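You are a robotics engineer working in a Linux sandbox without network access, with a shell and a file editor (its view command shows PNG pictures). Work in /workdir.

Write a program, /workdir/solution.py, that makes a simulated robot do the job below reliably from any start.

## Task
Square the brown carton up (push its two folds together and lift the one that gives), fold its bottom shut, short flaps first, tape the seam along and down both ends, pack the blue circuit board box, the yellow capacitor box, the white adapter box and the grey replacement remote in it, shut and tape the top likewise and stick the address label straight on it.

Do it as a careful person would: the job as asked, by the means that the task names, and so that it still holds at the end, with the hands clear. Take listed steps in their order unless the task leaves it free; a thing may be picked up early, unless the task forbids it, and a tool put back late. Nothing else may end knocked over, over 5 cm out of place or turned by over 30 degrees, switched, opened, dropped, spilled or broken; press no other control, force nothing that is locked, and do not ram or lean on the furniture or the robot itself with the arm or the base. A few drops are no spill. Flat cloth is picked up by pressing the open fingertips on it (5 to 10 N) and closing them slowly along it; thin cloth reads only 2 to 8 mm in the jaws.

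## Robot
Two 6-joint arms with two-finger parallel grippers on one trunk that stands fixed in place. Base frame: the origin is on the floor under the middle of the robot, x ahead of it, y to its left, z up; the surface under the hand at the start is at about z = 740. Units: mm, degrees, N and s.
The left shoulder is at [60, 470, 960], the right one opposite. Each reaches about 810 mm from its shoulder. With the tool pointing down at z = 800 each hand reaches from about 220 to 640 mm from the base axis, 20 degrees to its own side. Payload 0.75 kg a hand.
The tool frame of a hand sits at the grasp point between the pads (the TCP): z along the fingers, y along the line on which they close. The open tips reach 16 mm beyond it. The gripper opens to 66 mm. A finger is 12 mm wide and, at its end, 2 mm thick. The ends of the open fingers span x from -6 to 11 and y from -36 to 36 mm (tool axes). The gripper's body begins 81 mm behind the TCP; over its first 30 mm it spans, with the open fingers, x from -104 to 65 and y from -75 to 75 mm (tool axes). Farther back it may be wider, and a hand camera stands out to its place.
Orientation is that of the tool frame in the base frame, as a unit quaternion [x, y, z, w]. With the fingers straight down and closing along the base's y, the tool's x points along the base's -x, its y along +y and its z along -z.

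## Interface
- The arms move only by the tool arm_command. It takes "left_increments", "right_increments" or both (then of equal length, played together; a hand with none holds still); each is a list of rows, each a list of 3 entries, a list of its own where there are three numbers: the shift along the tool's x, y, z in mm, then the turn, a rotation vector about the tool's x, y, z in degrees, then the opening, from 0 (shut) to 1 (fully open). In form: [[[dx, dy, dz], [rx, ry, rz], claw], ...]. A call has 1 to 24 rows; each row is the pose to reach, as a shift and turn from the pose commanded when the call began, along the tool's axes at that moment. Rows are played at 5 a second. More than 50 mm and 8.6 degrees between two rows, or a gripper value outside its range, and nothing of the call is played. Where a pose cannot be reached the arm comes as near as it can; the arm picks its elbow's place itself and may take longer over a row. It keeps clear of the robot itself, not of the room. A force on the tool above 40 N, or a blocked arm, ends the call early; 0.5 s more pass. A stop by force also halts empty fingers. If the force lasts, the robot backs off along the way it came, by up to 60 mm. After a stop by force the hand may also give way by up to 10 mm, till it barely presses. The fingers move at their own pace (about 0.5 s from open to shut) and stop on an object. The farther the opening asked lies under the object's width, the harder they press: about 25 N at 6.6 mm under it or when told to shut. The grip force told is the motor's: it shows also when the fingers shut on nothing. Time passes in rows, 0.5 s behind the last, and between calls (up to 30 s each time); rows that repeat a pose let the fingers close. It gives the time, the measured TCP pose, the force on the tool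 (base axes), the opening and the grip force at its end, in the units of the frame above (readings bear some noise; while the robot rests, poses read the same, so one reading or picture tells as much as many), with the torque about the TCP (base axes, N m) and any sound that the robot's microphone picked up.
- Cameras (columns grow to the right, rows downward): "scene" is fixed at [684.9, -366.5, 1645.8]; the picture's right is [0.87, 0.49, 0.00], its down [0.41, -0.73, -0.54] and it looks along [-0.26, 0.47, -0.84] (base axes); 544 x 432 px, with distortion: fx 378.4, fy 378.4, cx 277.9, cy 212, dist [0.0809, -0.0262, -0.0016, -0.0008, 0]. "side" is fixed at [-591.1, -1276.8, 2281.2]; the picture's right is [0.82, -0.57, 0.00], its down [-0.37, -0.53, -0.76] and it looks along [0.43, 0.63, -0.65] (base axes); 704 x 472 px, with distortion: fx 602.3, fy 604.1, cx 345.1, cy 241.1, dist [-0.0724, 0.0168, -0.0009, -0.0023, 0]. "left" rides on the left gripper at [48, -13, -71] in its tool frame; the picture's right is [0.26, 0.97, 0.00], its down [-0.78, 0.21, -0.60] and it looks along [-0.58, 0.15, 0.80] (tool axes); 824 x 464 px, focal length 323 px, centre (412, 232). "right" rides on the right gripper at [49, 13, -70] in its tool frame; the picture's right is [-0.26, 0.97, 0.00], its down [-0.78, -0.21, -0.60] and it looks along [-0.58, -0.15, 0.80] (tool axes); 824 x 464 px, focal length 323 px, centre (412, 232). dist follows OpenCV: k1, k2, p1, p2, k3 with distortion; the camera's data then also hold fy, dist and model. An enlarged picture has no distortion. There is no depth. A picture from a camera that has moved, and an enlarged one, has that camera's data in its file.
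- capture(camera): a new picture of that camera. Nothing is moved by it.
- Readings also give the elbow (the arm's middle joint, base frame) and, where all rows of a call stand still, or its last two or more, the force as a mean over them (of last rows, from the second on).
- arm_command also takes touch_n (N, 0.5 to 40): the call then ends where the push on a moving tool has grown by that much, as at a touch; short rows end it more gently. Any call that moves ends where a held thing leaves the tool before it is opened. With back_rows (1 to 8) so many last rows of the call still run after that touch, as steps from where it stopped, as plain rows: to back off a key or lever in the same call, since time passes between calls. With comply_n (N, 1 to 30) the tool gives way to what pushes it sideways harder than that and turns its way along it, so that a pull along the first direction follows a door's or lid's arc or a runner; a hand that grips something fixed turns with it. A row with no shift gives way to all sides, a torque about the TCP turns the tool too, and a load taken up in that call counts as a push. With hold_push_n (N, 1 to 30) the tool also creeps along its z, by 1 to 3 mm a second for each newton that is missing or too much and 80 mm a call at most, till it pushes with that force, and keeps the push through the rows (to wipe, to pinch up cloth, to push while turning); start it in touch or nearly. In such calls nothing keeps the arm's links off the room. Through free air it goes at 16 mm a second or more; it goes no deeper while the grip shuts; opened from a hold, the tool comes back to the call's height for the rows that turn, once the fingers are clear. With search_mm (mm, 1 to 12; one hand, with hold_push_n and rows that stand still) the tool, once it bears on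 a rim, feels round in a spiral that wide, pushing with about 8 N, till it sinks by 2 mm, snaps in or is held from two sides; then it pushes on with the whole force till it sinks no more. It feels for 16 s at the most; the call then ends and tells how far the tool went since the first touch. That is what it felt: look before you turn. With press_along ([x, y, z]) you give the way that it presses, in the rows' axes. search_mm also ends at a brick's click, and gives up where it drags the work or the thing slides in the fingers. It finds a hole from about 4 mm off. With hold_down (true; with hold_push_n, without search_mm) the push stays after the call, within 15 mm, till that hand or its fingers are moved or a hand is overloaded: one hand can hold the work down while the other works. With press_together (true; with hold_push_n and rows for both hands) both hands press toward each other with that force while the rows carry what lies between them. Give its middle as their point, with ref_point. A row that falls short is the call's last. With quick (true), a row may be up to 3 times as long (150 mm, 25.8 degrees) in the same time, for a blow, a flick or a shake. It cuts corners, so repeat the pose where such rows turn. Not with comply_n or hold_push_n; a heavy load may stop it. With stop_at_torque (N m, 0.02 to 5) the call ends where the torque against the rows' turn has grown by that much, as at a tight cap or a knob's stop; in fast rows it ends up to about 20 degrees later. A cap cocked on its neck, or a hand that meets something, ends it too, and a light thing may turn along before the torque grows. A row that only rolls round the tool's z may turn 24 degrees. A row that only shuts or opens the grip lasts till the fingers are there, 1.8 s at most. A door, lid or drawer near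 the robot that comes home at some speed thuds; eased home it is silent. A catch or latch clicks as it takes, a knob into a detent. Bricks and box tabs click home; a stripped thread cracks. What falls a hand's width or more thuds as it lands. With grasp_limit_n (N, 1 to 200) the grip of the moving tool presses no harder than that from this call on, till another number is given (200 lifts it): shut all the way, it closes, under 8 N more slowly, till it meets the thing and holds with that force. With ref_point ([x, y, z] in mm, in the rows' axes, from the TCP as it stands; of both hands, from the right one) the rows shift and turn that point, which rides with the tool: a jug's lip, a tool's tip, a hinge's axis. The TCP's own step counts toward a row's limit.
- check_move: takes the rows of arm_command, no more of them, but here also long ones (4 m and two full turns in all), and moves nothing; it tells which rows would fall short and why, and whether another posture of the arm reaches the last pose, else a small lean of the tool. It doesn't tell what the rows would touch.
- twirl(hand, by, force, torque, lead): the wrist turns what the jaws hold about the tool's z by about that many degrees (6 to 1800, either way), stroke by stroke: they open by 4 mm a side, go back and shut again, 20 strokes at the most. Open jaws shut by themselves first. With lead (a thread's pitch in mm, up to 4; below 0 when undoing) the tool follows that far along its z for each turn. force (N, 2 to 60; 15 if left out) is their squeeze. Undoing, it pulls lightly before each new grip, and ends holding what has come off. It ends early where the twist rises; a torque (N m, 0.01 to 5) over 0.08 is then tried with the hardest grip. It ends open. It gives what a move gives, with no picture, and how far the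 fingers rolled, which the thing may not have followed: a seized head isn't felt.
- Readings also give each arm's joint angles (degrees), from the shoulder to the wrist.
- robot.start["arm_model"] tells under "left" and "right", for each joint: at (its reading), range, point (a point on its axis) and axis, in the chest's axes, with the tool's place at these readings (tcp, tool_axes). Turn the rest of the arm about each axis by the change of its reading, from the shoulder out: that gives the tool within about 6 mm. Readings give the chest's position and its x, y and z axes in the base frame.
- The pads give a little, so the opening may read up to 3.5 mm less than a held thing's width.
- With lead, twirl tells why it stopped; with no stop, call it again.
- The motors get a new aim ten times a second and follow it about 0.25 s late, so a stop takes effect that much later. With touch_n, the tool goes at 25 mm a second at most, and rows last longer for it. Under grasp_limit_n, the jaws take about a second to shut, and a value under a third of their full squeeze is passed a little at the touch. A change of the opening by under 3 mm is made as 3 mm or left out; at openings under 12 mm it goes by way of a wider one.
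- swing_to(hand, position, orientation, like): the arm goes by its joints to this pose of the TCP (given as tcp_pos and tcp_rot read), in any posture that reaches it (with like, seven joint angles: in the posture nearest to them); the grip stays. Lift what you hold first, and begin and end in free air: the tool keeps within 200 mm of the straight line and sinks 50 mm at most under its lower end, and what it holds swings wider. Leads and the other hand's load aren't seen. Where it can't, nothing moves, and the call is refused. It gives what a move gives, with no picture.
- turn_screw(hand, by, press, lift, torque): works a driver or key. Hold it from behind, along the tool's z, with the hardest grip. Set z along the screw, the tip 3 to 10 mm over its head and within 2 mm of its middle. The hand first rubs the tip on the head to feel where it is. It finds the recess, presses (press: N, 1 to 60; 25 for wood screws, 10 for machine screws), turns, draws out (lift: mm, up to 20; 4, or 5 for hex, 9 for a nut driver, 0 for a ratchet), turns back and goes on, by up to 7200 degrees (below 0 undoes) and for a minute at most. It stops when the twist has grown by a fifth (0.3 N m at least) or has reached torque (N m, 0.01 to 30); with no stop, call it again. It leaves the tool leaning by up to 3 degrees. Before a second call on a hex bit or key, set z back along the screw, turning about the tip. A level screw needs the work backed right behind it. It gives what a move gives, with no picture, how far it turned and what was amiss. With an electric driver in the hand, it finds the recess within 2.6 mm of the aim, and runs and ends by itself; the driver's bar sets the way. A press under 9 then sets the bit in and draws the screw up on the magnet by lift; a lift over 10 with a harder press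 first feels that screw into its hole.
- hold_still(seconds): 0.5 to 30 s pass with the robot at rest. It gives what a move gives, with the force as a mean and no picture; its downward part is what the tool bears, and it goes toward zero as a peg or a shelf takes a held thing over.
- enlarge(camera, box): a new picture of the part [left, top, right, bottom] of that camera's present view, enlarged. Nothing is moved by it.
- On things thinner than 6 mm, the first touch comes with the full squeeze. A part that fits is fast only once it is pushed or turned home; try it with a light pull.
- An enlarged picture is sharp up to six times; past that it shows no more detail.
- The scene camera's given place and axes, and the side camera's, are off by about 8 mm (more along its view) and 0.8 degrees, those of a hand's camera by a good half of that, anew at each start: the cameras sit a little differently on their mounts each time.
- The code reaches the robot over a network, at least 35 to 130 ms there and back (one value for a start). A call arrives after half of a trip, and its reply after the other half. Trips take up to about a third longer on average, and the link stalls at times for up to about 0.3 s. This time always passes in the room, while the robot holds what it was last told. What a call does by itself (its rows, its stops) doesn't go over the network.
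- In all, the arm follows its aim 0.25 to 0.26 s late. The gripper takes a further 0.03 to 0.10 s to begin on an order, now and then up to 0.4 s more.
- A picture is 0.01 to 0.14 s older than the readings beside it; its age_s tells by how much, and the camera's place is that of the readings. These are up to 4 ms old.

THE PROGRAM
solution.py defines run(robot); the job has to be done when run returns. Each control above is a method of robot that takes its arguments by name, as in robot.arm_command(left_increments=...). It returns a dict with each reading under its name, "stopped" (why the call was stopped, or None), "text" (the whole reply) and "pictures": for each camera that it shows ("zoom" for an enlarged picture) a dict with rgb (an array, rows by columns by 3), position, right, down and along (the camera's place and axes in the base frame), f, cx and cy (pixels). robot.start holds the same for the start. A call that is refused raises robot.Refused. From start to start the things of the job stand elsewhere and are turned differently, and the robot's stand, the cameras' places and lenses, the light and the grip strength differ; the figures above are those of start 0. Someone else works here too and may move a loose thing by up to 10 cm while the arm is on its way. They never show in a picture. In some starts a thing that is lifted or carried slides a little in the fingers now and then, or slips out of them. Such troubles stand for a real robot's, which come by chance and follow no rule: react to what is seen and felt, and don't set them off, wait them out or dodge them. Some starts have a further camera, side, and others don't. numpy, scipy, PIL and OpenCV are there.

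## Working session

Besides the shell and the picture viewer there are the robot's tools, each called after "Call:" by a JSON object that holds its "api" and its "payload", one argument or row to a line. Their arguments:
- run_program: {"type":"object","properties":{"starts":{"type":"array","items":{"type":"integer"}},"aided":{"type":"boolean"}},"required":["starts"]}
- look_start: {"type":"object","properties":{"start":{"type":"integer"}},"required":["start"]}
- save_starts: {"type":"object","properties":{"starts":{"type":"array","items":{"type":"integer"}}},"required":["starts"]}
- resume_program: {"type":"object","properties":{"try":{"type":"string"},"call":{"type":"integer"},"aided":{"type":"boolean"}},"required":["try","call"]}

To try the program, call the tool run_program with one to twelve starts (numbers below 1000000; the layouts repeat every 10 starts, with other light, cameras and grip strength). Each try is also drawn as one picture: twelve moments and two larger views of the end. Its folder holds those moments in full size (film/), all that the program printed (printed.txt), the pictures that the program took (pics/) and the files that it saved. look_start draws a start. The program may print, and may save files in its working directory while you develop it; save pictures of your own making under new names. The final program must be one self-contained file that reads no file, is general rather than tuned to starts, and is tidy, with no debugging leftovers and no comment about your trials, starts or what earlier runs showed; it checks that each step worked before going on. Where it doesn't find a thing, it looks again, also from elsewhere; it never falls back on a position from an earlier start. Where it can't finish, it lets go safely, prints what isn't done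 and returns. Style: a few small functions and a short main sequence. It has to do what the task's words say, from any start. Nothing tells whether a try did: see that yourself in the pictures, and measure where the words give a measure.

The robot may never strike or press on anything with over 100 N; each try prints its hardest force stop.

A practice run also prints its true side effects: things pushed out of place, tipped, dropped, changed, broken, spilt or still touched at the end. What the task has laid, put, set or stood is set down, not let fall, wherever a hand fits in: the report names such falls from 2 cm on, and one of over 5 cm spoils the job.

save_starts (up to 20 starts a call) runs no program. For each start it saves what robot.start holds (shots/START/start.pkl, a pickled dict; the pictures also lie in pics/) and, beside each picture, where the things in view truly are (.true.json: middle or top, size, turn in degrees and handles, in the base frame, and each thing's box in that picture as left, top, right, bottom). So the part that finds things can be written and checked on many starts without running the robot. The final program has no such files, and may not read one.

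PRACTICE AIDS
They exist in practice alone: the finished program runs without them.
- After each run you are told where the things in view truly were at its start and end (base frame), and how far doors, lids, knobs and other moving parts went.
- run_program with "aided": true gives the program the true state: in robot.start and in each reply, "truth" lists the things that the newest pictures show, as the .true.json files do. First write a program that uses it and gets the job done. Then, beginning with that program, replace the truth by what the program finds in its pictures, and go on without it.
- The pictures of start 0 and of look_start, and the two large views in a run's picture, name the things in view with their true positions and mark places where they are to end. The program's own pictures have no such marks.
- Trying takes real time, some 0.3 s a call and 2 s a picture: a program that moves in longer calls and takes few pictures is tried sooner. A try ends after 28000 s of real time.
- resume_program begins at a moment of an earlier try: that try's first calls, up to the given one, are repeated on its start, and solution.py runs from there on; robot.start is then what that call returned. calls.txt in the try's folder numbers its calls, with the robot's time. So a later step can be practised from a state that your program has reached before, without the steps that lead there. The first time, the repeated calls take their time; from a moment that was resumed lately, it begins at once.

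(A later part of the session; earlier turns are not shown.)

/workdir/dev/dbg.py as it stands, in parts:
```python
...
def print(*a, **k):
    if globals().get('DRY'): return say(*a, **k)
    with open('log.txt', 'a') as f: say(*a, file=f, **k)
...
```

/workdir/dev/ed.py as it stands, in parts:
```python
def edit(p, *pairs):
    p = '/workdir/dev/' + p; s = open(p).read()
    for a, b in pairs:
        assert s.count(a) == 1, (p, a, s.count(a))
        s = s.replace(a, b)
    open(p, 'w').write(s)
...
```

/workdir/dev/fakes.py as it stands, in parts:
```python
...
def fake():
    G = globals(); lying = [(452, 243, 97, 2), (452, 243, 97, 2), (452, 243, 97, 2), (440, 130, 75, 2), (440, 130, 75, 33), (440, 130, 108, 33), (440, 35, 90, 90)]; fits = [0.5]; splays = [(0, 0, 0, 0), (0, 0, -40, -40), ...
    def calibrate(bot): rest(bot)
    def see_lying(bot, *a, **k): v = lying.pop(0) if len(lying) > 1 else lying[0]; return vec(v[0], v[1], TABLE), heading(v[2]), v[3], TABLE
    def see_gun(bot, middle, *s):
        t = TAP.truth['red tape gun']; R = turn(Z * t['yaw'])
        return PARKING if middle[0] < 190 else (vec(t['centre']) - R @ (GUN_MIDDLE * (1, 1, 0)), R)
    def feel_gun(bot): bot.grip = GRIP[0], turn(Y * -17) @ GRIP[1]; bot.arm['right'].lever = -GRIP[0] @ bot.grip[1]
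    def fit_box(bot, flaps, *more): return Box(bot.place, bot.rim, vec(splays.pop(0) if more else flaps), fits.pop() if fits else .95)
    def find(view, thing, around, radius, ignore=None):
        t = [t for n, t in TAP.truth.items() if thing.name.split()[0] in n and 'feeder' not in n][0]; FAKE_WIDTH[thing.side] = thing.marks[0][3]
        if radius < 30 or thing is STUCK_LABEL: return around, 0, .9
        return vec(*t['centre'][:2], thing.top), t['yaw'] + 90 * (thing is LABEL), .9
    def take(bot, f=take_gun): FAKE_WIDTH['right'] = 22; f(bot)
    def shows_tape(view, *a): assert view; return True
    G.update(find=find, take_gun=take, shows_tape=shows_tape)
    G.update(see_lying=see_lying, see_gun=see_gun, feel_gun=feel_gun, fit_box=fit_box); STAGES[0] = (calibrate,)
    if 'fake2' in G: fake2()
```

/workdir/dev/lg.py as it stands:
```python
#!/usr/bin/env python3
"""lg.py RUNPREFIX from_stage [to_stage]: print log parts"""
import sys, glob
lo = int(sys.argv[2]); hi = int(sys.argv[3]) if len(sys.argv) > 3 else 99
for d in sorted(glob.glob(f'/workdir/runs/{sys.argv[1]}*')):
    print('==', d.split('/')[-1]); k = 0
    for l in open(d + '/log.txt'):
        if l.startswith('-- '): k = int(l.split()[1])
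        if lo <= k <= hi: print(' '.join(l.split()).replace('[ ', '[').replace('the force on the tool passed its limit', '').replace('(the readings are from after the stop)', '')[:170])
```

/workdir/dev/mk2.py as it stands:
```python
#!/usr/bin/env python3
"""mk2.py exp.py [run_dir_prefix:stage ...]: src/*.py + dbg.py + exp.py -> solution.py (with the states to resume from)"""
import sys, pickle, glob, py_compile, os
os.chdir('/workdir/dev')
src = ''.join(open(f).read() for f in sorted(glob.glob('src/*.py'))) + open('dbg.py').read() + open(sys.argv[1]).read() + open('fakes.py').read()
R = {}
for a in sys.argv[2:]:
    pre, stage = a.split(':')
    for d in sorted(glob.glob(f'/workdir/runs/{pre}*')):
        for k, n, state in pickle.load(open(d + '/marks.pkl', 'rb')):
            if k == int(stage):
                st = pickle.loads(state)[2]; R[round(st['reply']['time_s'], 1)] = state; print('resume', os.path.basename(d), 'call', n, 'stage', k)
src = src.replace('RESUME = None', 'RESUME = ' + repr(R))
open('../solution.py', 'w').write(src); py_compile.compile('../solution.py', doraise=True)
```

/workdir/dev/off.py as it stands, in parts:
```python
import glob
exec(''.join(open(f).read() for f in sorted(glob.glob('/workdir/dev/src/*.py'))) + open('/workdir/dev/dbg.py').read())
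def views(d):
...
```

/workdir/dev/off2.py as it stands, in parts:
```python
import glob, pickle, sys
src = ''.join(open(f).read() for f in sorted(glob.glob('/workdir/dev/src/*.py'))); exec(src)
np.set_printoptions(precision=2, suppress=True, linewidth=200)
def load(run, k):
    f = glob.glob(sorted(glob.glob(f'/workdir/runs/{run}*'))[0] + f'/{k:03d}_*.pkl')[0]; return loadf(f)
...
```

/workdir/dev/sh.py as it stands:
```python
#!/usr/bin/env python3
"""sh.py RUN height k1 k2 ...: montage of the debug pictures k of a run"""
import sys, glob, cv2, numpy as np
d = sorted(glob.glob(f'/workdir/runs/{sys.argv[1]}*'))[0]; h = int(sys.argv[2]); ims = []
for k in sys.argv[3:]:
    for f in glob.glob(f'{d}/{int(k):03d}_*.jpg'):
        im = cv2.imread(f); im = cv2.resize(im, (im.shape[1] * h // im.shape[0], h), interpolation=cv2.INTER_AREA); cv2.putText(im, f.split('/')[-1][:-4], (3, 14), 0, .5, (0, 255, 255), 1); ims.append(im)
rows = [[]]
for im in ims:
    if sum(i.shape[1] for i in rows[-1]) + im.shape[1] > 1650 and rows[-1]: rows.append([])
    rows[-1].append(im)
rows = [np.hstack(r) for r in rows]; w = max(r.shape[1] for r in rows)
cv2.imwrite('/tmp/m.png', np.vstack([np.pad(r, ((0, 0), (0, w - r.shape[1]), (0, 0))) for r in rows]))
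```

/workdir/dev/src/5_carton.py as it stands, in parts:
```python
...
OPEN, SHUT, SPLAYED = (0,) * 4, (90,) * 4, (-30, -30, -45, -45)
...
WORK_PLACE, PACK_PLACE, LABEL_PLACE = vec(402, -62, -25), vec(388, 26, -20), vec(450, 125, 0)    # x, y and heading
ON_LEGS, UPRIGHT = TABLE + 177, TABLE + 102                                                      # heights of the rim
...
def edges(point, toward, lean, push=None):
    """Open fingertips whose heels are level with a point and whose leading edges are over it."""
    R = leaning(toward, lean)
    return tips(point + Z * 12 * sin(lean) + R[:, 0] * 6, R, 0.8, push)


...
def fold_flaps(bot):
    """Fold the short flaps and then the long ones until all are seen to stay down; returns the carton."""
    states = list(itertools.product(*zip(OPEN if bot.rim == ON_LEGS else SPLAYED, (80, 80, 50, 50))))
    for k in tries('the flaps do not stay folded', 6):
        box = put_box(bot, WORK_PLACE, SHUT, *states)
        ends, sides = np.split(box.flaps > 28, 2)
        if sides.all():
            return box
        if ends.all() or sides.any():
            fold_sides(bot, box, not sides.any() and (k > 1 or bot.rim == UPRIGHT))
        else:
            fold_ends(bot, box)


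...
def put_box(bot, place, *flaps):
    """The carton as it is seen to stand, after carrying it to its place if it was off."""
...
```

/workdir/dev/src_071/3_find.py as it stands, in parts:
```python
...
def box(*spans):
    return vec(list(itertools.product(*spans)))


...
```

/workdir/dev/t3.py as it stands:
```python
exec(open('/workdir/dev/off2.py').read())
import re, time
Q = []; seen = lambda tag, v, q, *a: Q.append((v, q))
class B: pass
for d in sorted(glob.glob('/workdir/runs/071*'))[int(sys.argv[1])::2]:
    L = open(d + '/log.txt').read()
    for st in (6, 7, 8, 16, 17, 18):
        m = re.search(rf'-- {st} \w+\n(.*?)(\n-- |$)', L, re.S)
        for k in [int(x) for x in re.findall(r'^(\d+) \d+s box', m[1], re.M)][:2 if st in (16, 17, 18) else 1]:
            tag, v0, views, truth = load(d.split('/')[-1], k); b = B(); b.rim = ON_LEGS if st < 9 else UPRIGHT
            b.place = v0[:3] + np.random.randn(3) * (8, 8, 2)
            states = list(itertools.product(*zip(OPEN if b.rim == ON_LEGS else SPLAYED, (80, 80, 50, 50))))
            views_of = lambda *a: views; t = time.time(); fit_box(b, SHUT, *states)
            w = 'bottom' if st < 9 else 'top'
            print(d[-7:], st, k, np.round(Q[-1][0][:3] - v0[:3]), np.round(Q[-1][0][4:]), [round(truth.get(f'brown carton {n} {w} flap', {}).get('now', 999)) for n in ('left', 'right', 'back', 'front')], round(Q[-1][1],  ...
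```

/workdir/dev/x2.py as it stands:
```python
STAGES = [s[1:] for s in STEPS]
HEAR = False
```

```bash
cd /workdir/dev; cat > /tmp/e.py <<'EOF'
exec(open('/workdir/dev/ed.py').read())
edit('src/5_carton.py', ("""    states = list(itertools.product(*zip(OPEN if bot.rim == ON_LEGS else SPLAYED, (80, 80, 50, 50))))
""", """    end, _, side, _ = OPEN if bot.rim == ON_LEGS else SPLAYED
    states = box((end, 80), (side, 50), (side, 50))[:, [0, 0, 1, 2]]
"""), ("""        box = put_box(bot, WORK_PLACE, SHUT, *states)
        ends, sides = np.split(box.flaps > 28, 2)
        if sides.all():
            return box
        if ends.all() or sides.any():
""", """        box = put_box(bot, WORK_PLACE, SHUT, *states)
        ends, sides = np.split(box.flaps > 28, 2)
        if sides.all():
            return box
        if sides.any() or (k > 0 and ends.all()):
"""))
import re, glob
for f in glob.glob('/workdir/dev/src/*.py') + ['/workdir/dev/dbg.py']:
    s = open(f).read(); t = re.sub(r'(?<![\w.\'])box\((?=[\(r\*s])', 'lattice(', s)
    if s != t: open(f, 'w').write(t); print(f)
edit('fakes.py', ("splays = [(0, 0, 0, 0), (0, 0, -40, -40), SPLAYED]", "splays = [(0, 0, 0, 0), (80, 80, 0, 0), (80, 80, 0, 0), (80, 80, 50, 0), (80, 80, 50, 50), (0, 0, 0, 0), (0, 0, -40, -40), SPLAYED, (-35, -35, -48, -48), (80, 80, -48, -48), (80, 80, 50, -48), (80, 80, -48, 50), (80, 80, 50, 50)]"))
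EOF
python3 /tmp/e.py; grep -n 'lattice' src/*.py | cut -c1-150; grep -n '[^_.a-z]box(' src/*.py
./mk2.py x2.py; for n in 3 4; do ./dry2.py $n; done
sed -i 's/states = list.*/end, _, side, _ = OPEN if b.rim == ON_LEGS else SPLAYED; states = lattice((end, 80), (side, 50), (side, 50))[:, [0, 0, 1, 2]]/; s/(6, 7, 8, 16, 17, 18)/(6, 7, 7, 17, 18)/; s/\[:2 if st in (16, 17, 18) else 1\]/[:1]/' t3.py
export OMP_NUM_THREADS=1 OPENBLAS_NUM_THREADS=1; (timeout 400 python3 t3.py 0 > /tmp/t3a.txt 2>&1 & timeout 400 python3 t3.py 1 > /tmp/t3b.txt 2>&1; wait); cat /tmp/t3a.txt /tmp/t3b.txt | sort -k2,2n | cut -d' ' -f1,2,7- | cut -c1-70
```

```text
/workdir/dev/src/7_pack.py
/workdir/dev/src/3_find.py
/workdir/dev/src/4_gun.py
/workdir/dev/src/5_carton.py
/workdir/dev/dbg.py
src/3_find.py:104:def lattice(*spans):
src/3_find.py:113:HANDLE, HUB, ROLL = lattice((-294, -160), (22.5, 44), (-16, 13)), disc(-105, 59, 36.7, [27.5]), disc(-105, 59, 53.5, [-32, 28])
src/4_gun.py:21:               for x, y in middle[:2] + lattice(steps, steps) for angle in angles]
src/5_carton.py:18:        guesses = lattice(range(320, 561, 40), range(-40, 321, 40), [TABLE], (70, 90, 110), [shear])
src/5_carton.py:295:    states = lattice((end, 80), (side, 50), (side, 50))[:, [0, 0, 1, 2]]
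src/7_pack.py:8:FINGERS = lattice((-12, 0, 14), (-58, 58), [-40])    # their outer faces, where they pass the feeder's top
src/7_pack.py:16:        label = bot.feeder[0] + lattice((-62, 62), (-43, 43), [0]) @ bot.feeder[1].T
 dry done 500 calls 1236 s
 dry done 502 calls 1242 s
start10 6 -0.] [ 7.  0.  3. -0.] [0, 999, 1, 999] 0.97 4
start11 6  0.] [ 0.  4.  0. -2.] [0, 999, 0, 999] 0.95 4
start12 6 -0.] [ 2. -1. -1.  1.] [0, 999, -1, 999] 0.96 4
start13 6 0. -0.] [ 6. -1.  1.  1.] [-1, 999, 1, 999] 0.96 4
start14 6 [ 7.  2. -0. -0.] [0, 999, 0, 999] 0.96 4
start15 6 -0.] [ 3. -1. -0.  2.] [-1, 999, 0, 999] 0.94 4
start16 6 -0.] [ 6.  1.  3. -1.] [0, 999, 0, 999] 0.96 4
start17 6 0.] [ 6. -3.  1.  1.] [0, 999, 0, 999] 0.94 4
start18 6 -0.] [-0. -1. -1.  3.] [-1, 999, 0, 999] 0.95 4
start19 6 [-0.  7. -1. -0.] [0, 999, 0, 999] 0.95 4
start10 7 0. -0.] [87. 83.  0. -0.] [87, 93, -1, -1] 0.97 4
start10 7 [81. 87.  1.  0.] [87, 93, -1, -1] 0.97 4
start11 7  0.] [76. 80. -1. -0.] [86, 93, -1, -1] 0.97 4
start11 7  0.] [79. 74. -1. -0.] [86, 93, -1, -1] 0.97 4
start12 7  0.] [89. 77. -2.  0.] [87, 94, -1, -1] 0.97 4
start12 7  0.] [90. 84. -2.  2.] [87, 94, -1, -1] 0.97 4
start13 7  0.] [87. 80. -0. -1.] [87, 94, -1, -1] 0.97 4
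start13 7 0.] [86. 81. -0.  0.] [87, 94, -1, -1] 0.97 4
start14 7 -0.] [77. 81. -2.  1.] [86, 93, -1, -1] 0.97 4
start14 7 -0.] [80. 79. -2.  1.] [86, 93, -1, -1] 0.97 4
start15 7 -0.] [78. 89. -2.  1.] [86, 93, -1, -1] 0.97 4
start15 7 -0.] [86. 89. -2.  1.] [86, 93, -1, -1] 0.96 4
start16 7  0.] [78. 78.  0. -1.] [86, 94, -1, -1] 0.96 4
start16 7  0.] [82. 79.  1. -1.] [86, 94, -1, -1] 0.96 4
start17 7 0. -0.] [100.  88.   0.  -1.] [86, 93, -1, -1] 0.96 4
start17 7 -0.] [100.  85.   0.  -1.] [86, 93, -1, -1] 0.96 4
start18 7 [80. 84. -1.  1.] [94, 95, -1, -1] 0.97 4
start18 7 [89. 81. -2.  1.] [94, 95, -1, -1] 0.97 4
start19 7 -0.] [84. 80. -2. -0.] [87, 93, -1, -1] 0.96 4
start19 7 [84. 85. -3.  0.] [87, 93, -1, -1] 0.96 4
start10 17 -0.] [ 80.  77. -42. -44.] [74, 72, -46, -48] 0.89 4
start11 17 -0.] [ 78.  75. -42. -43.] [74, 72, -47, -47] 0.94 4
start12 17 0. -0.] [ 77.  84. -42. -47.] [74, 72, -46, -47] 0.88 4
start13 17 -0.] [ 71.  81. -43. -44.] [74, 72, -46, -46] 0.9 4
start14 17 0.] [ 71.  79. -43. -44.] [74, 72, -45, -47] 0.92 4
start15 17 -0.] [ 78.  85. -43. -49.] [74, 72, -47, -48] 0.87 4
start16 17  0.] [ 81.  82. -43. -43.] [74, 72, -46, -47] 0.87 4
start17 17  0.] [ 81.  84. -43. -45.] [74, 72, -45, -47] 0.86 4
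start18 17 [ 82.  73. -43. -47.] [74, 72, -45, -48] 0.88 4
start19 17 [ 81.  82. -42. -44.] [74, 72, -46, -47] 0.88 4
start10 18 -0.] [87. 88. 52. 52.] [88, 88, 52, 51] 0.94 4
start11 18 -0.] [ 82.  72.  51. -43.] [86, 88, 50, -47] 0.94 4
start12 18  0.] [83. 95. 53. 52.] [88, 88, 51, 51] 0.94 4
start13 18 -0.] [ 79.  84.  50. -43.] [86, 88, 50, -46] 0.91 4
start14 18 0. -0.] [ 84.  84.  52. -43.] [86, 88, 51, -47] 0.93 4
start15 18 1. -1.] [ 80.  86.  50. -46.] [86, 88, 50, -49] 0.89 4
start16 18 1. -0.] [84. 86. 56.  6.] [86, 88, 51, 6] 0.95 4
start17 18 -0.] [78. 72. 56.  7.] [86, 88, 51, 6] 0.89 4
start18 18 -1.] [ 77.  84.  51. -47.] [85, 89, 51, -48] 0.9 4
start19 18 1. -0.] [83. 85. 53.  9.] [86, 88, 50, 8] 0.94 4
```

```bash
cd /workdir/dev; ./lg.py 071_start12 8 8 | cut -c1-170 | sed -n 12,22p;  ./lg.py 071_start12 18 20 | cut -c1-170; ls ../runs/071_start12 | grep -v '^[0-9]' ; ./sh.py 071_start12 400 45 46 51 52 53 112 113 117 118 119
```

```text
39 748s held [-194.3 34.9 -5. 0.3 5.2 4.5] q0.98 1 | red ta[403 -77 1079]y-21.0t89
40 771s held [-193.8 32.7 -5.6 0.1 5.2 -0.8] q0.97 1 | red ta[175 7 1066]y-18.0t91
41 775s edge l:e[1 1 1]F[1 -1 18]w0 r:e[0 2 0]F[0 -1 -8]w22 ROLLER[-129 6 -13] lean56 tilt-0 yaw-1 c[359 -138 866]y-18t90 bb90 w88 rb93 fb90 lb91
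42 777s touch l:e[1 1 1]F[1 0 18]w0 r:e[-3 2 -5]F[-4 11 -5]w22 ROLLER[-124 6 -23] lean55 tilt0 yaw-1 c[359 -138 866]y-18t90 bb90 w88 rb93 fb90 lb91
43 778s press l:e[1 1 1]F[2 -2 18]w0 r:e[0 1 0]F[-4 4 -2]w24 ROLLER[-126 3 -25] lean53 tilt-3 yaw-5 c[360 -138 866]y-18t90 bb90 w88 rb93 fb90 lb91
44 780s down l:e[1 1 1]F[0 -2 18]w0 r:e[0 0 1]F[-6 2 0]w24 ROLLER[-126 2 -53] lean52 tilt-4 yaw-6 c[360 -138 866]y-18t90 bb90 w88 rb93 fb90 lb91
45 788s cut l:e[1 1 0]F[0 -1 18]w0 r:e[1 1 5]F[-3 3 -5]w24 ROLLER[-142 4 -50] lean13 tilt-0 yaw-6 c[360 -138 866]y-18t90 bb90 w88 rb93 fb90 lb91
TXT 791.4 heard: snap
46 802s held [-196.6 32.2 -6.5 -1.9 5. -3.8] q0.98 1 | red ta[17 -181 970]y18.0t5
47 809s laid l:e[3 1 10]F[2 -3 -1]w0 c[360 -134 866]y-18t90 red ta[16 -184 862]y18.0t0 bb90 rb93 fb90 w88 lb91
48 813s gun [22.1 -184.2 888.9 18.4] q0.90 2 | red ta[16 -184 862]y18.0t0
== 071_start12
-- 18 tape
100 1580s box [402.4 -53.8 -24.6 93. 85.7 91.8 53. 52.6] q0.94 3 | c[366 -122 792]y156t90 bt51 ft51 w88 rt88 lt88 bb90 fb90 lb90
101 1595s straddle l:e[0 9 -4]F[0 0 22]w46 c[365 -122 792]y156t90 rt90 w88 bt90 ft90 bb90 fb90 lt90 lb90
102 1605s gun [21.4 -184. 888.1 18.5] q0.89 2 | red ta[15 -184 862]y18.0t0
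103 1614s lift l:e[-1 8 -5]F[0 1 24]w46 ROLLER[-160 -215 17] lean81 tilt83 yaw126 c[366 -122 792]y156t90 rt90 w88 red ta[14 -183 884]y19.0t7 bt90 ft90 bb90 fb90 lt90
104 1624s held [-192.8 34.6 -3.9 -1.1 5.5 -0.3] q0.98 1 | red ta[324 -364 1044]y-115.0t55
105 1628s held [-193.1 34.4 -2.7 -0.7 6.1 0.1] q0.98 1 | red ta[543 -117 990]y-13.0t93
106 1632s near l:e[-1 8 -4]F[-1 0 24]w46 r:e[1 0 -1]F[0 0 -2]w22 ROLLER[142 -2 -58] lean13 tilt-0 yaw-1 c[366 -122 792]y156t90 rt90 w88 bt90 ft90 bb90 fb90 lt90
107 1637s far l:e[-1 8 -4]F[-1 2 24]w46 r:e[0 3 -1]F[13 6 -3]w24 ROLLER[123 -4 -8] lean22 tilt2 yaw2 c[366 -122 792]y156t90 rt90 w88 bt90 ft90 bb90 fb90 lt90
108 1645s along l:e[0 8 -5]F[-1 2 22]w46 r:e[0 -1 -1]F[4 5 5]w23 ROLLER[45 -5 6] lean29 tilt0 yaw-2 c[366 -122 792]y156t90 rt90 w88 bt90 ft90 bb90 fb90 lt90
109 1645s held [-195.4 35.4 -4.4 0.6 5.4 5. ] q0.98 1 | red ta[414 -66 1004]y-26.0t90
110 1668s held [-195.6 33.8 -5.7 -0.1 6.3 -0. ] q0.98 1 | red ta[193 41 991]y-23.0t91
111 1672s edge l:e[0 3 2]F[-2 1 20]w0 r:e[0 0 -1]F[-2 10 -6]w22 ROLLER[-133 -3 -15] lean56 tilt0 yaw-2 c[366 -122 792]y156t90 bt90 w88 lt90 ft90 rt90 bb90 lb90
112 1674s touch l:e[1 4 2]F[-2 2 20]w0 r:e[-4 1 -6]F[-5 11 -7]w22 ROLLER[-128 -1 -24] lean55 tilt-0 yaw-1 c[366 -122 792]y156t90 bt90 w88 lt90 ft90 rt90 bb90 lb90
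113 1675s press l:e[1 4 2]F[1 0 19]w0 r:e[0 1 0]F[-4 -5 -2]w24 ROLLER[-129 -2 -25] lean53 tilt-4 yaw-6 c[366 -122 792]y156t90 bt90 w88 lt90 ft90 rt90 bb90 lb90
114 1677s down l:e[1 4 2]F[-1 0 19]w0 r:e[0 0 1]F[-7 3 0]w25 ROLLER[-129 -6 -52] lean53 tilt-4 yaw-7 c[366 -122 792]y156t90 bt90 w88 lt90 ft90 rt90 bb90 lb90
TXT 1682.7 heard: snap, rip, snap
115 1685s cut l:e[1 4 1]F[-1 2 20]w0 r:e[-2 2 6]F[-2 9 -1]w25 ROLLER[-151 -2 -49] lean12 tilt1 yaw-6 c[366 -122 792]y156t90 bt90 w88 lt90 ft90 rt90 bb90 lb90
116 1700s held [-199.6 33.1 -6.8 -1.2 4.8 -0. ] q0.98 1 | red ta[18 -178 970]y21.0t4
117 1706s laid l:e[1 1 5]F[3 -3 -2]w0 c[366 -122 792]y156t90 bt90 red ta[16 -178 863]y21.0t0 lt90 ft90 w88 rt90 bb90 lb90
118 1710s gun [21.5 -178.4 888.5 20.6] q0.91 2 | red ta[16 -178 862]y21.0t0
119 1727s box [402.3 -53.9 -24.3 92.6 95.6 91.6 91.7 90.7] q0.94 3 | c[366 -122 792]y156t90 bt90 w88 ft90 lt90 fb90 rt90
tape [7. 9.3 15.9 20.8]
120 1727s tape [0.] q0.00 1 |
tape [17.4 18.1 18.9 19.6]
121 1733s tape [0.] q0.00 1 |
tape [12. 12.3 12.7 13.4]
122 1739s tape [0.] q0.00 1 |
-- 19 return_gun
123 1750s box [402.3 -54. -24.5 92.7 92.2 97. 91.7 91.8] q0.94 3 | c[366 -122 792]y156t90 lt90 w88 ft90 lb90 bt90 fb90 bb90 rt90
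124 1791s box [453.7 121.6 0.1 91.6 95.6 92.7 88.4 93. ] q0.93 3 | c[447 48 792]y-180t90 bt90 w88 rt90 lt90 ft90 bb90 lb90 fb90
125 1802s gun [21.2 -178.4 888.5 20.6] q0.91 2 | red ta[16 -178 862]y21.0t0
126 1811s lift l:e[1 -1 11]F[2 0 -1]w66 ROLLER[-283 -296 19] lean83 tilt83 yaw102 c[447 48 792]y-180t90 red ta[15 -176 886]y21.0t7 bt90 rt90 w88 ft90 lt90 bb90
127 1818s held [-189.6 32.7 -9. 0.8 -1.8 -0.5] q0.96 1 | red ta[502 -146 881]y1.0t7
128 1825s laid r:e[2 3 8]F[-7 -7 16]w22 c[447 48 792]y-180t90 red ta[508 -147 769]y1.0t0 fb90 ft90 bt90 lb90 lt90 w88 rt90
129 1829s gun [515.6 -149.4 798.4 0.7] q0.92 2 | red ta[508 -146 769]y1.0t0
-- 20 stick_label
130 1839s box [453.6 121.4 -0.4 91.5 86.9 90.5 89.7 93.8] q0.94 3 | c[447 48 792]y-180t90 bt90 w88 ft90 lt90 bb90 lb90 rt90
131 1847s label_r200 [675.2 546.1 813.5 266. ] q0.59 1 | addres[679 530 815]y-93.0t0
132 1852s label_r60 [689.4 525.9 820. -3.6] q0.90 1 | addres[679 530 815]y-93.0t0 label [705 529 777]y-93.0t0
133 1871s pinch l:e[2 0 1]F[-16 -2 9]w0 c[447 48 792]y-180t90 addres[680 530 818]y-93.0t0 label [705 529 777]y-93.0t0 w88 bt90 bb90 lt90 lb90
134 1879s off l:e[-1 -1 -7]F[-1 1 -7]w0 c[447 48 792]y-180t90 addres[555 536 939]y-93.0t30 label [705 529 777]y-93.0t0 w88 bt90 lt90 bb90
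135 1898s laid l:e[1 0 2]F[-3 2 -2]w0 c[447 48 792]y-180t90 addres[449 93 854]y-90.0t0 rt90 ft90 bt90 w88 lt90 fb90 bb90 lb90
136 1916s out l:e[1 2 -1]F[3 -6 -6]w13 r:e[2 0 3]F[0 0 14]w0 c[448 47 792]y-180t90 addres[448 92 847]y-90.0t1 ft90 rt90 lt90 w88 bt90 fb90 lb90
137 1953s label_r60 [454.3 91.5 850.3 -0.3] q0.74 1 | addres[448 92 845]y-90.0t0
calls.txt
film
film.png
log.txt
marks.pkl
pics
printed.txt
solution.py
```

View /tmp/m.png

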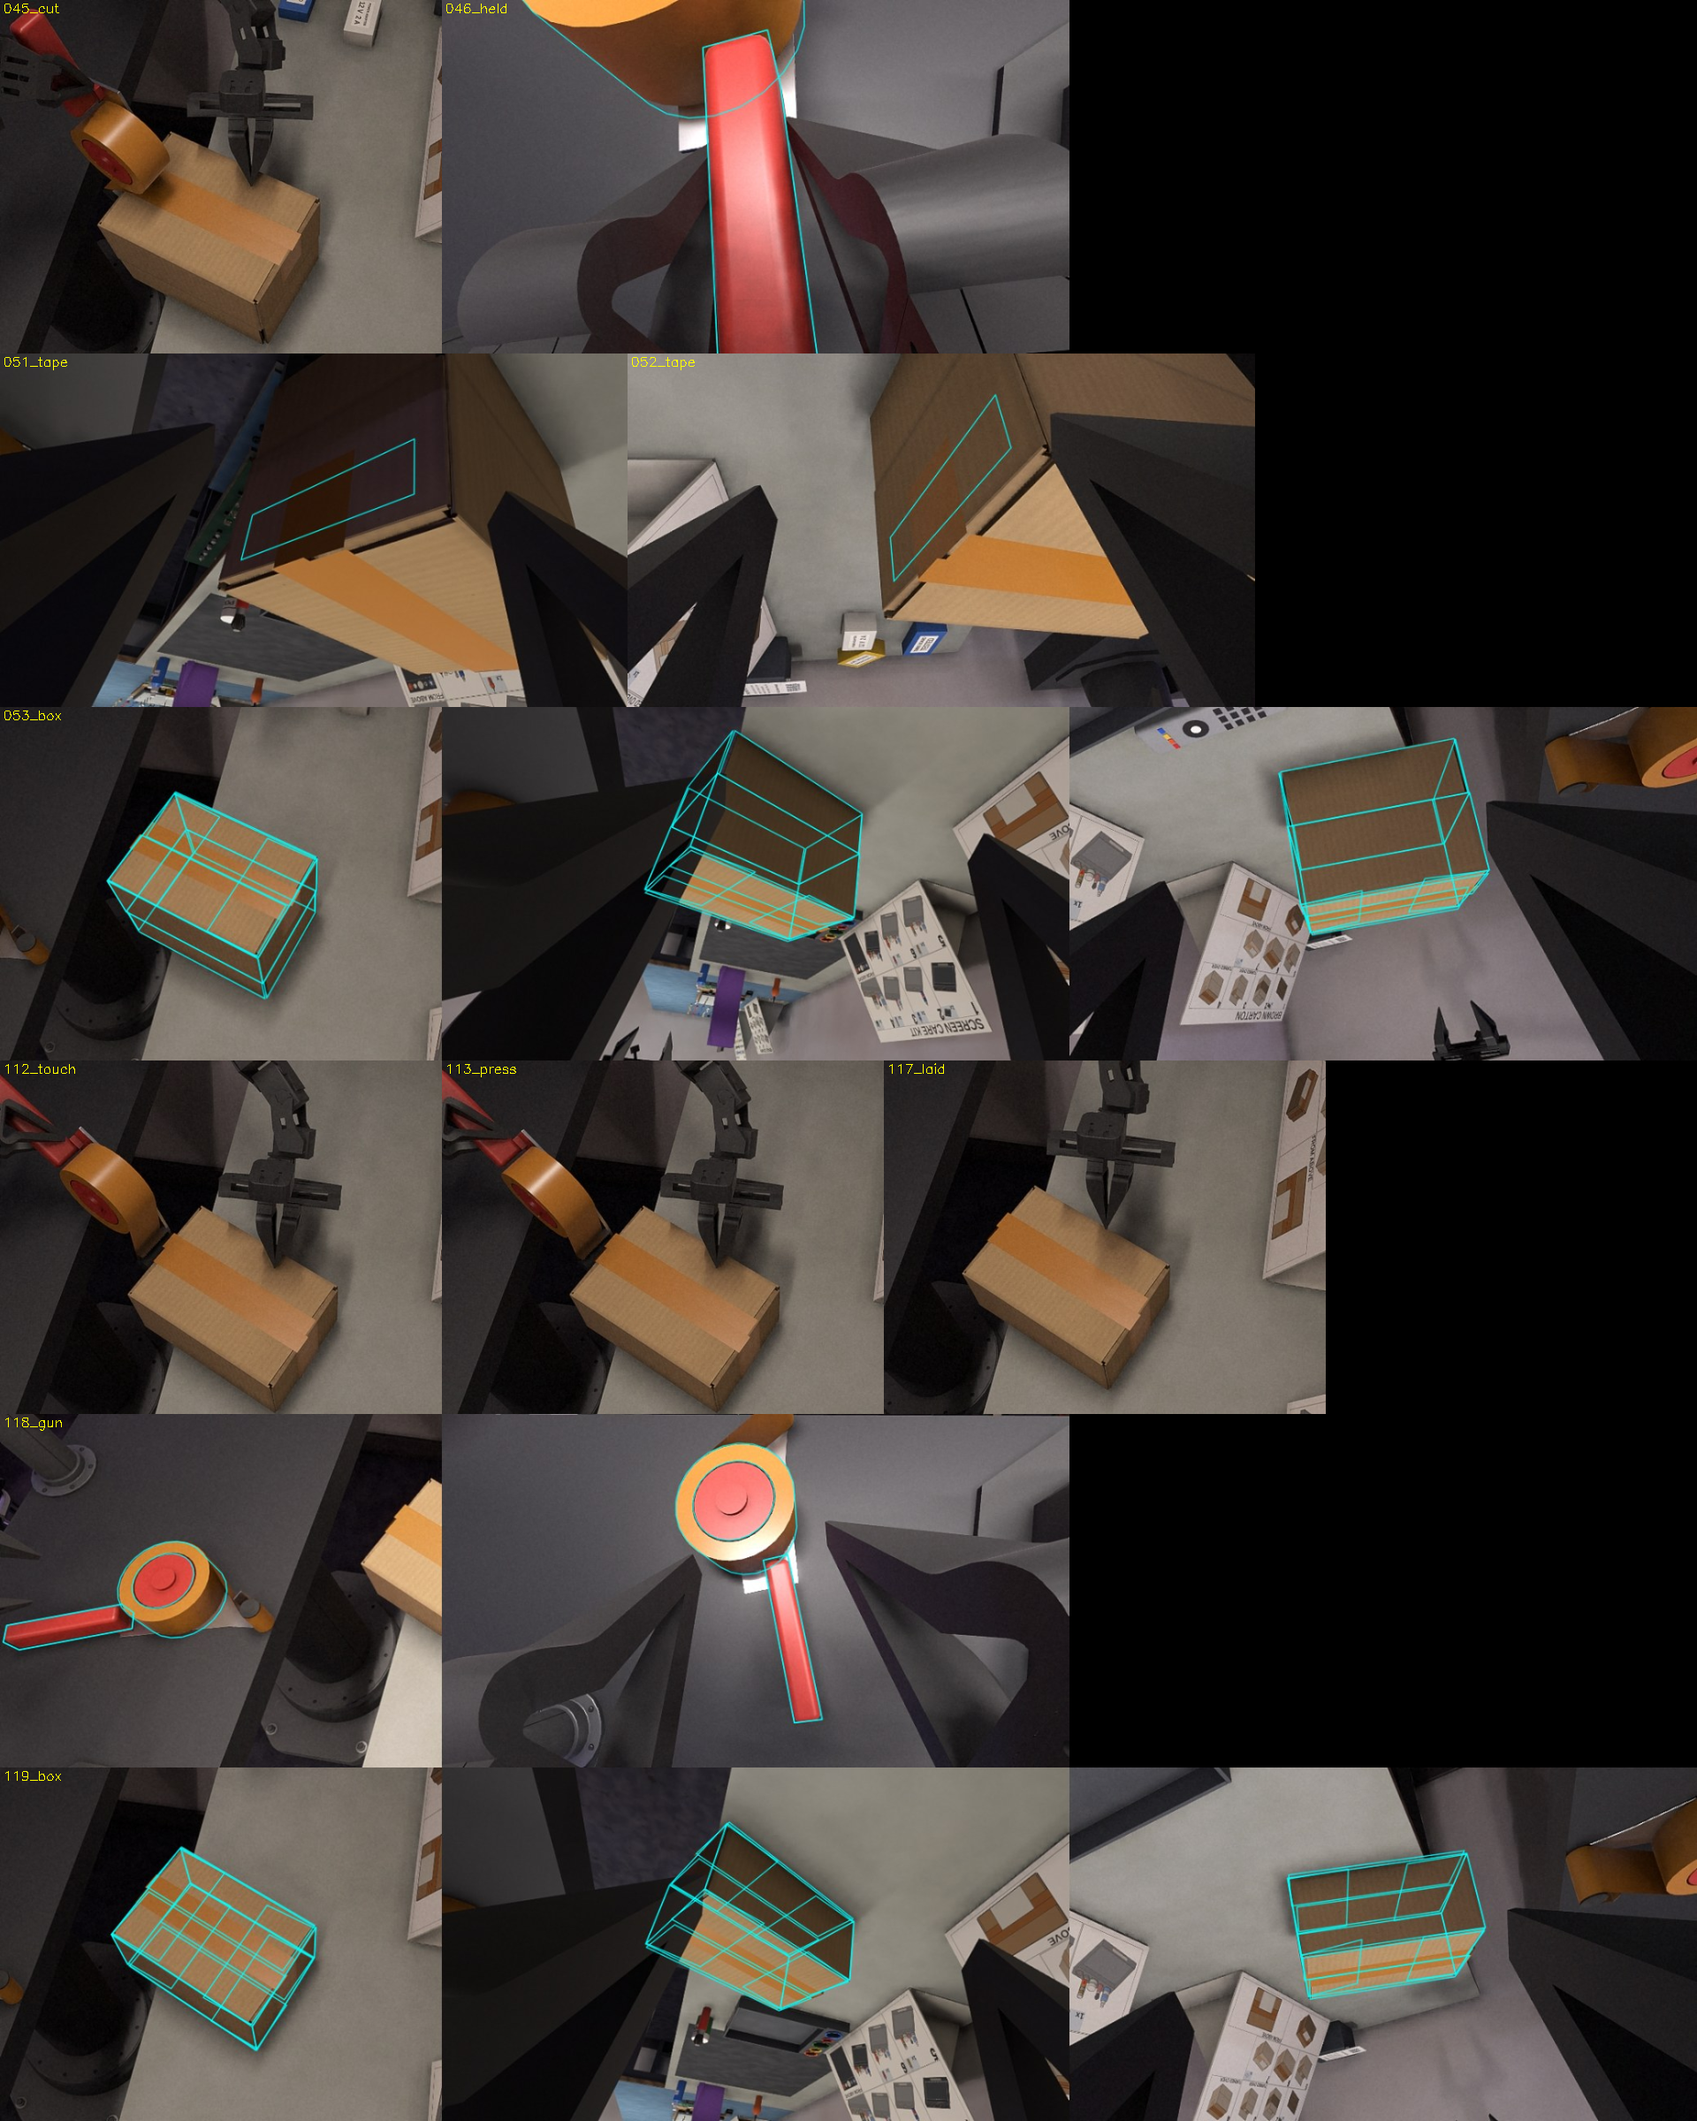

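```bash
cd /workdir/dev; python3 - <<'EOF'
import json,glob
for f in glob.glob('/workdir/shots/3/pics/*scene*.true.json'):
    j=json.load(open(f))
    print([k for k in j])
    for t in j['things']:
        if 'flap' not in t['name'] and 'wall' not in t['name']: print({k:v for k,v in t.items() if k!='box'})
EOF
cat ../runs/071_start12/printed.txt | tail -20
```

```text
['time_s', 'things']
{'name': 'brown carton', 'centre': [421.0, 206.0, 742.0], 'size': [220.0, 101.0, 4.0], 'yaw': -83.0, 'tilt': 0, 'foot_top_z': [740.0, 743.0]}
{'name': 'blue circuit board box', 'centre': [353.0, 543.0, 753.0], 'size': [125.0, 55.0, 26.0], 'yaw': 30.0, 'tilt': 0, 'foot_top_z': [740.0, 766.0]}
{'name': 'brown carton inside', 'top': [376.0, 201.0, 818.0], 'size': [208.0, 138.0], 'yaw': -83.0}
{'name': 'yellow capacitor box', 'centre': [340.0, 414.0, 755.0], 'size': [85.0, 50.0, 30.0], 'yaw': -103.0, 'tilt': 0, 'foot_top_z': [740.0, 770.0]}
{'name': 'white adapter box', 'centre': [496.0, 416.0, 757.0], 'size': [90.0, 52.0, 34.0], 'yaw': -49.0, 'tilt': 0, 'foot_top_z': [740.0, 774.0]}
{'name': 'grey replacement remote', 'centre': [451.0, -303.0, 749.0], 'size': [150.0, 42.0, 19.0], 'yaw': -15.0, 'tilt': 0, 'foot_top_z': [740.0, 759.0]}
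{'name': 'address label', 'centre': [614.0, 496.0, 815.0], 'size': [76.0, 114.0, 0.0], 'yaw': -73.0, 'tilt': 0, 'foot_top_z': [814.0, 816.0]}
{'name': 'red tape gun', 'centre': [466.0, -152.0, 769.0], 'size': [307.0, 125.0, 58.0], 'yaw': 0.0, 'tilt': 0, 'foot_top_z': [740.0, 798.0], 'handles': [[373.0, -170.0, 769.0]]}
```

View /workdir/runs/071_start12/film.png

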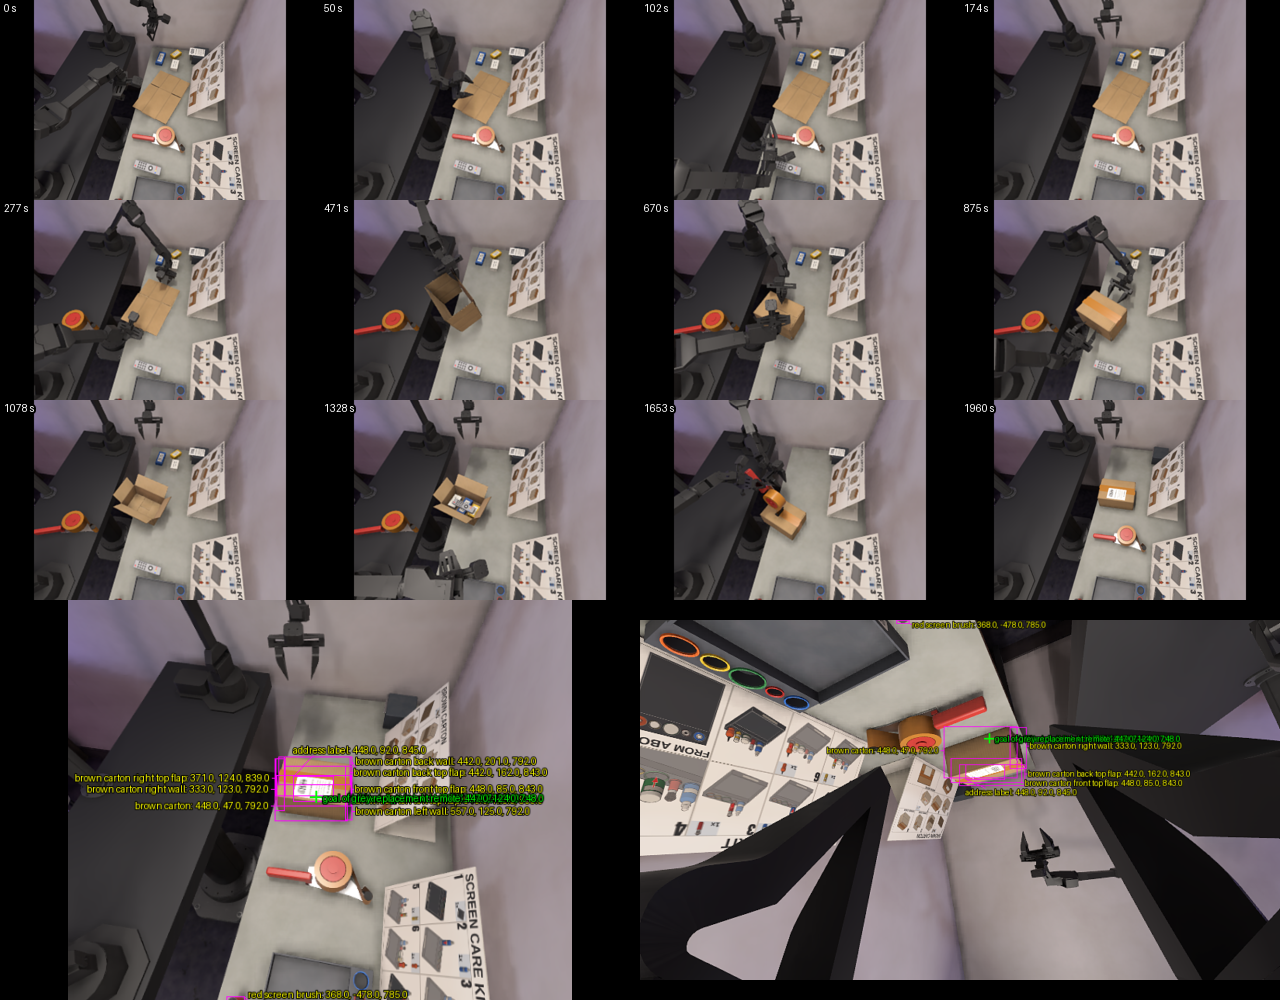

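```bash
cd /workdir/dev
./mk2.py x2.py; for n in 0 1 2 5 6 7 8 9; do ./dry2.py $n; done
```

```text
 dry done 501 calls 1238 s
 dry done 504 calls 1255 s
 dry done 503 calls 1252 s
right calibrate:1568 rest:469 p=[278.  20. 988.] reach 586 low 1064 q=[66. 41. 41.  0. 99. 66.]
 dry done 504 calls 1257 s
 dry done 506 calls 1263 s
 dry done 500 calls 1235 s
 dry done 502 calls 1252 s
 dry done 502 calls 1251 s
```

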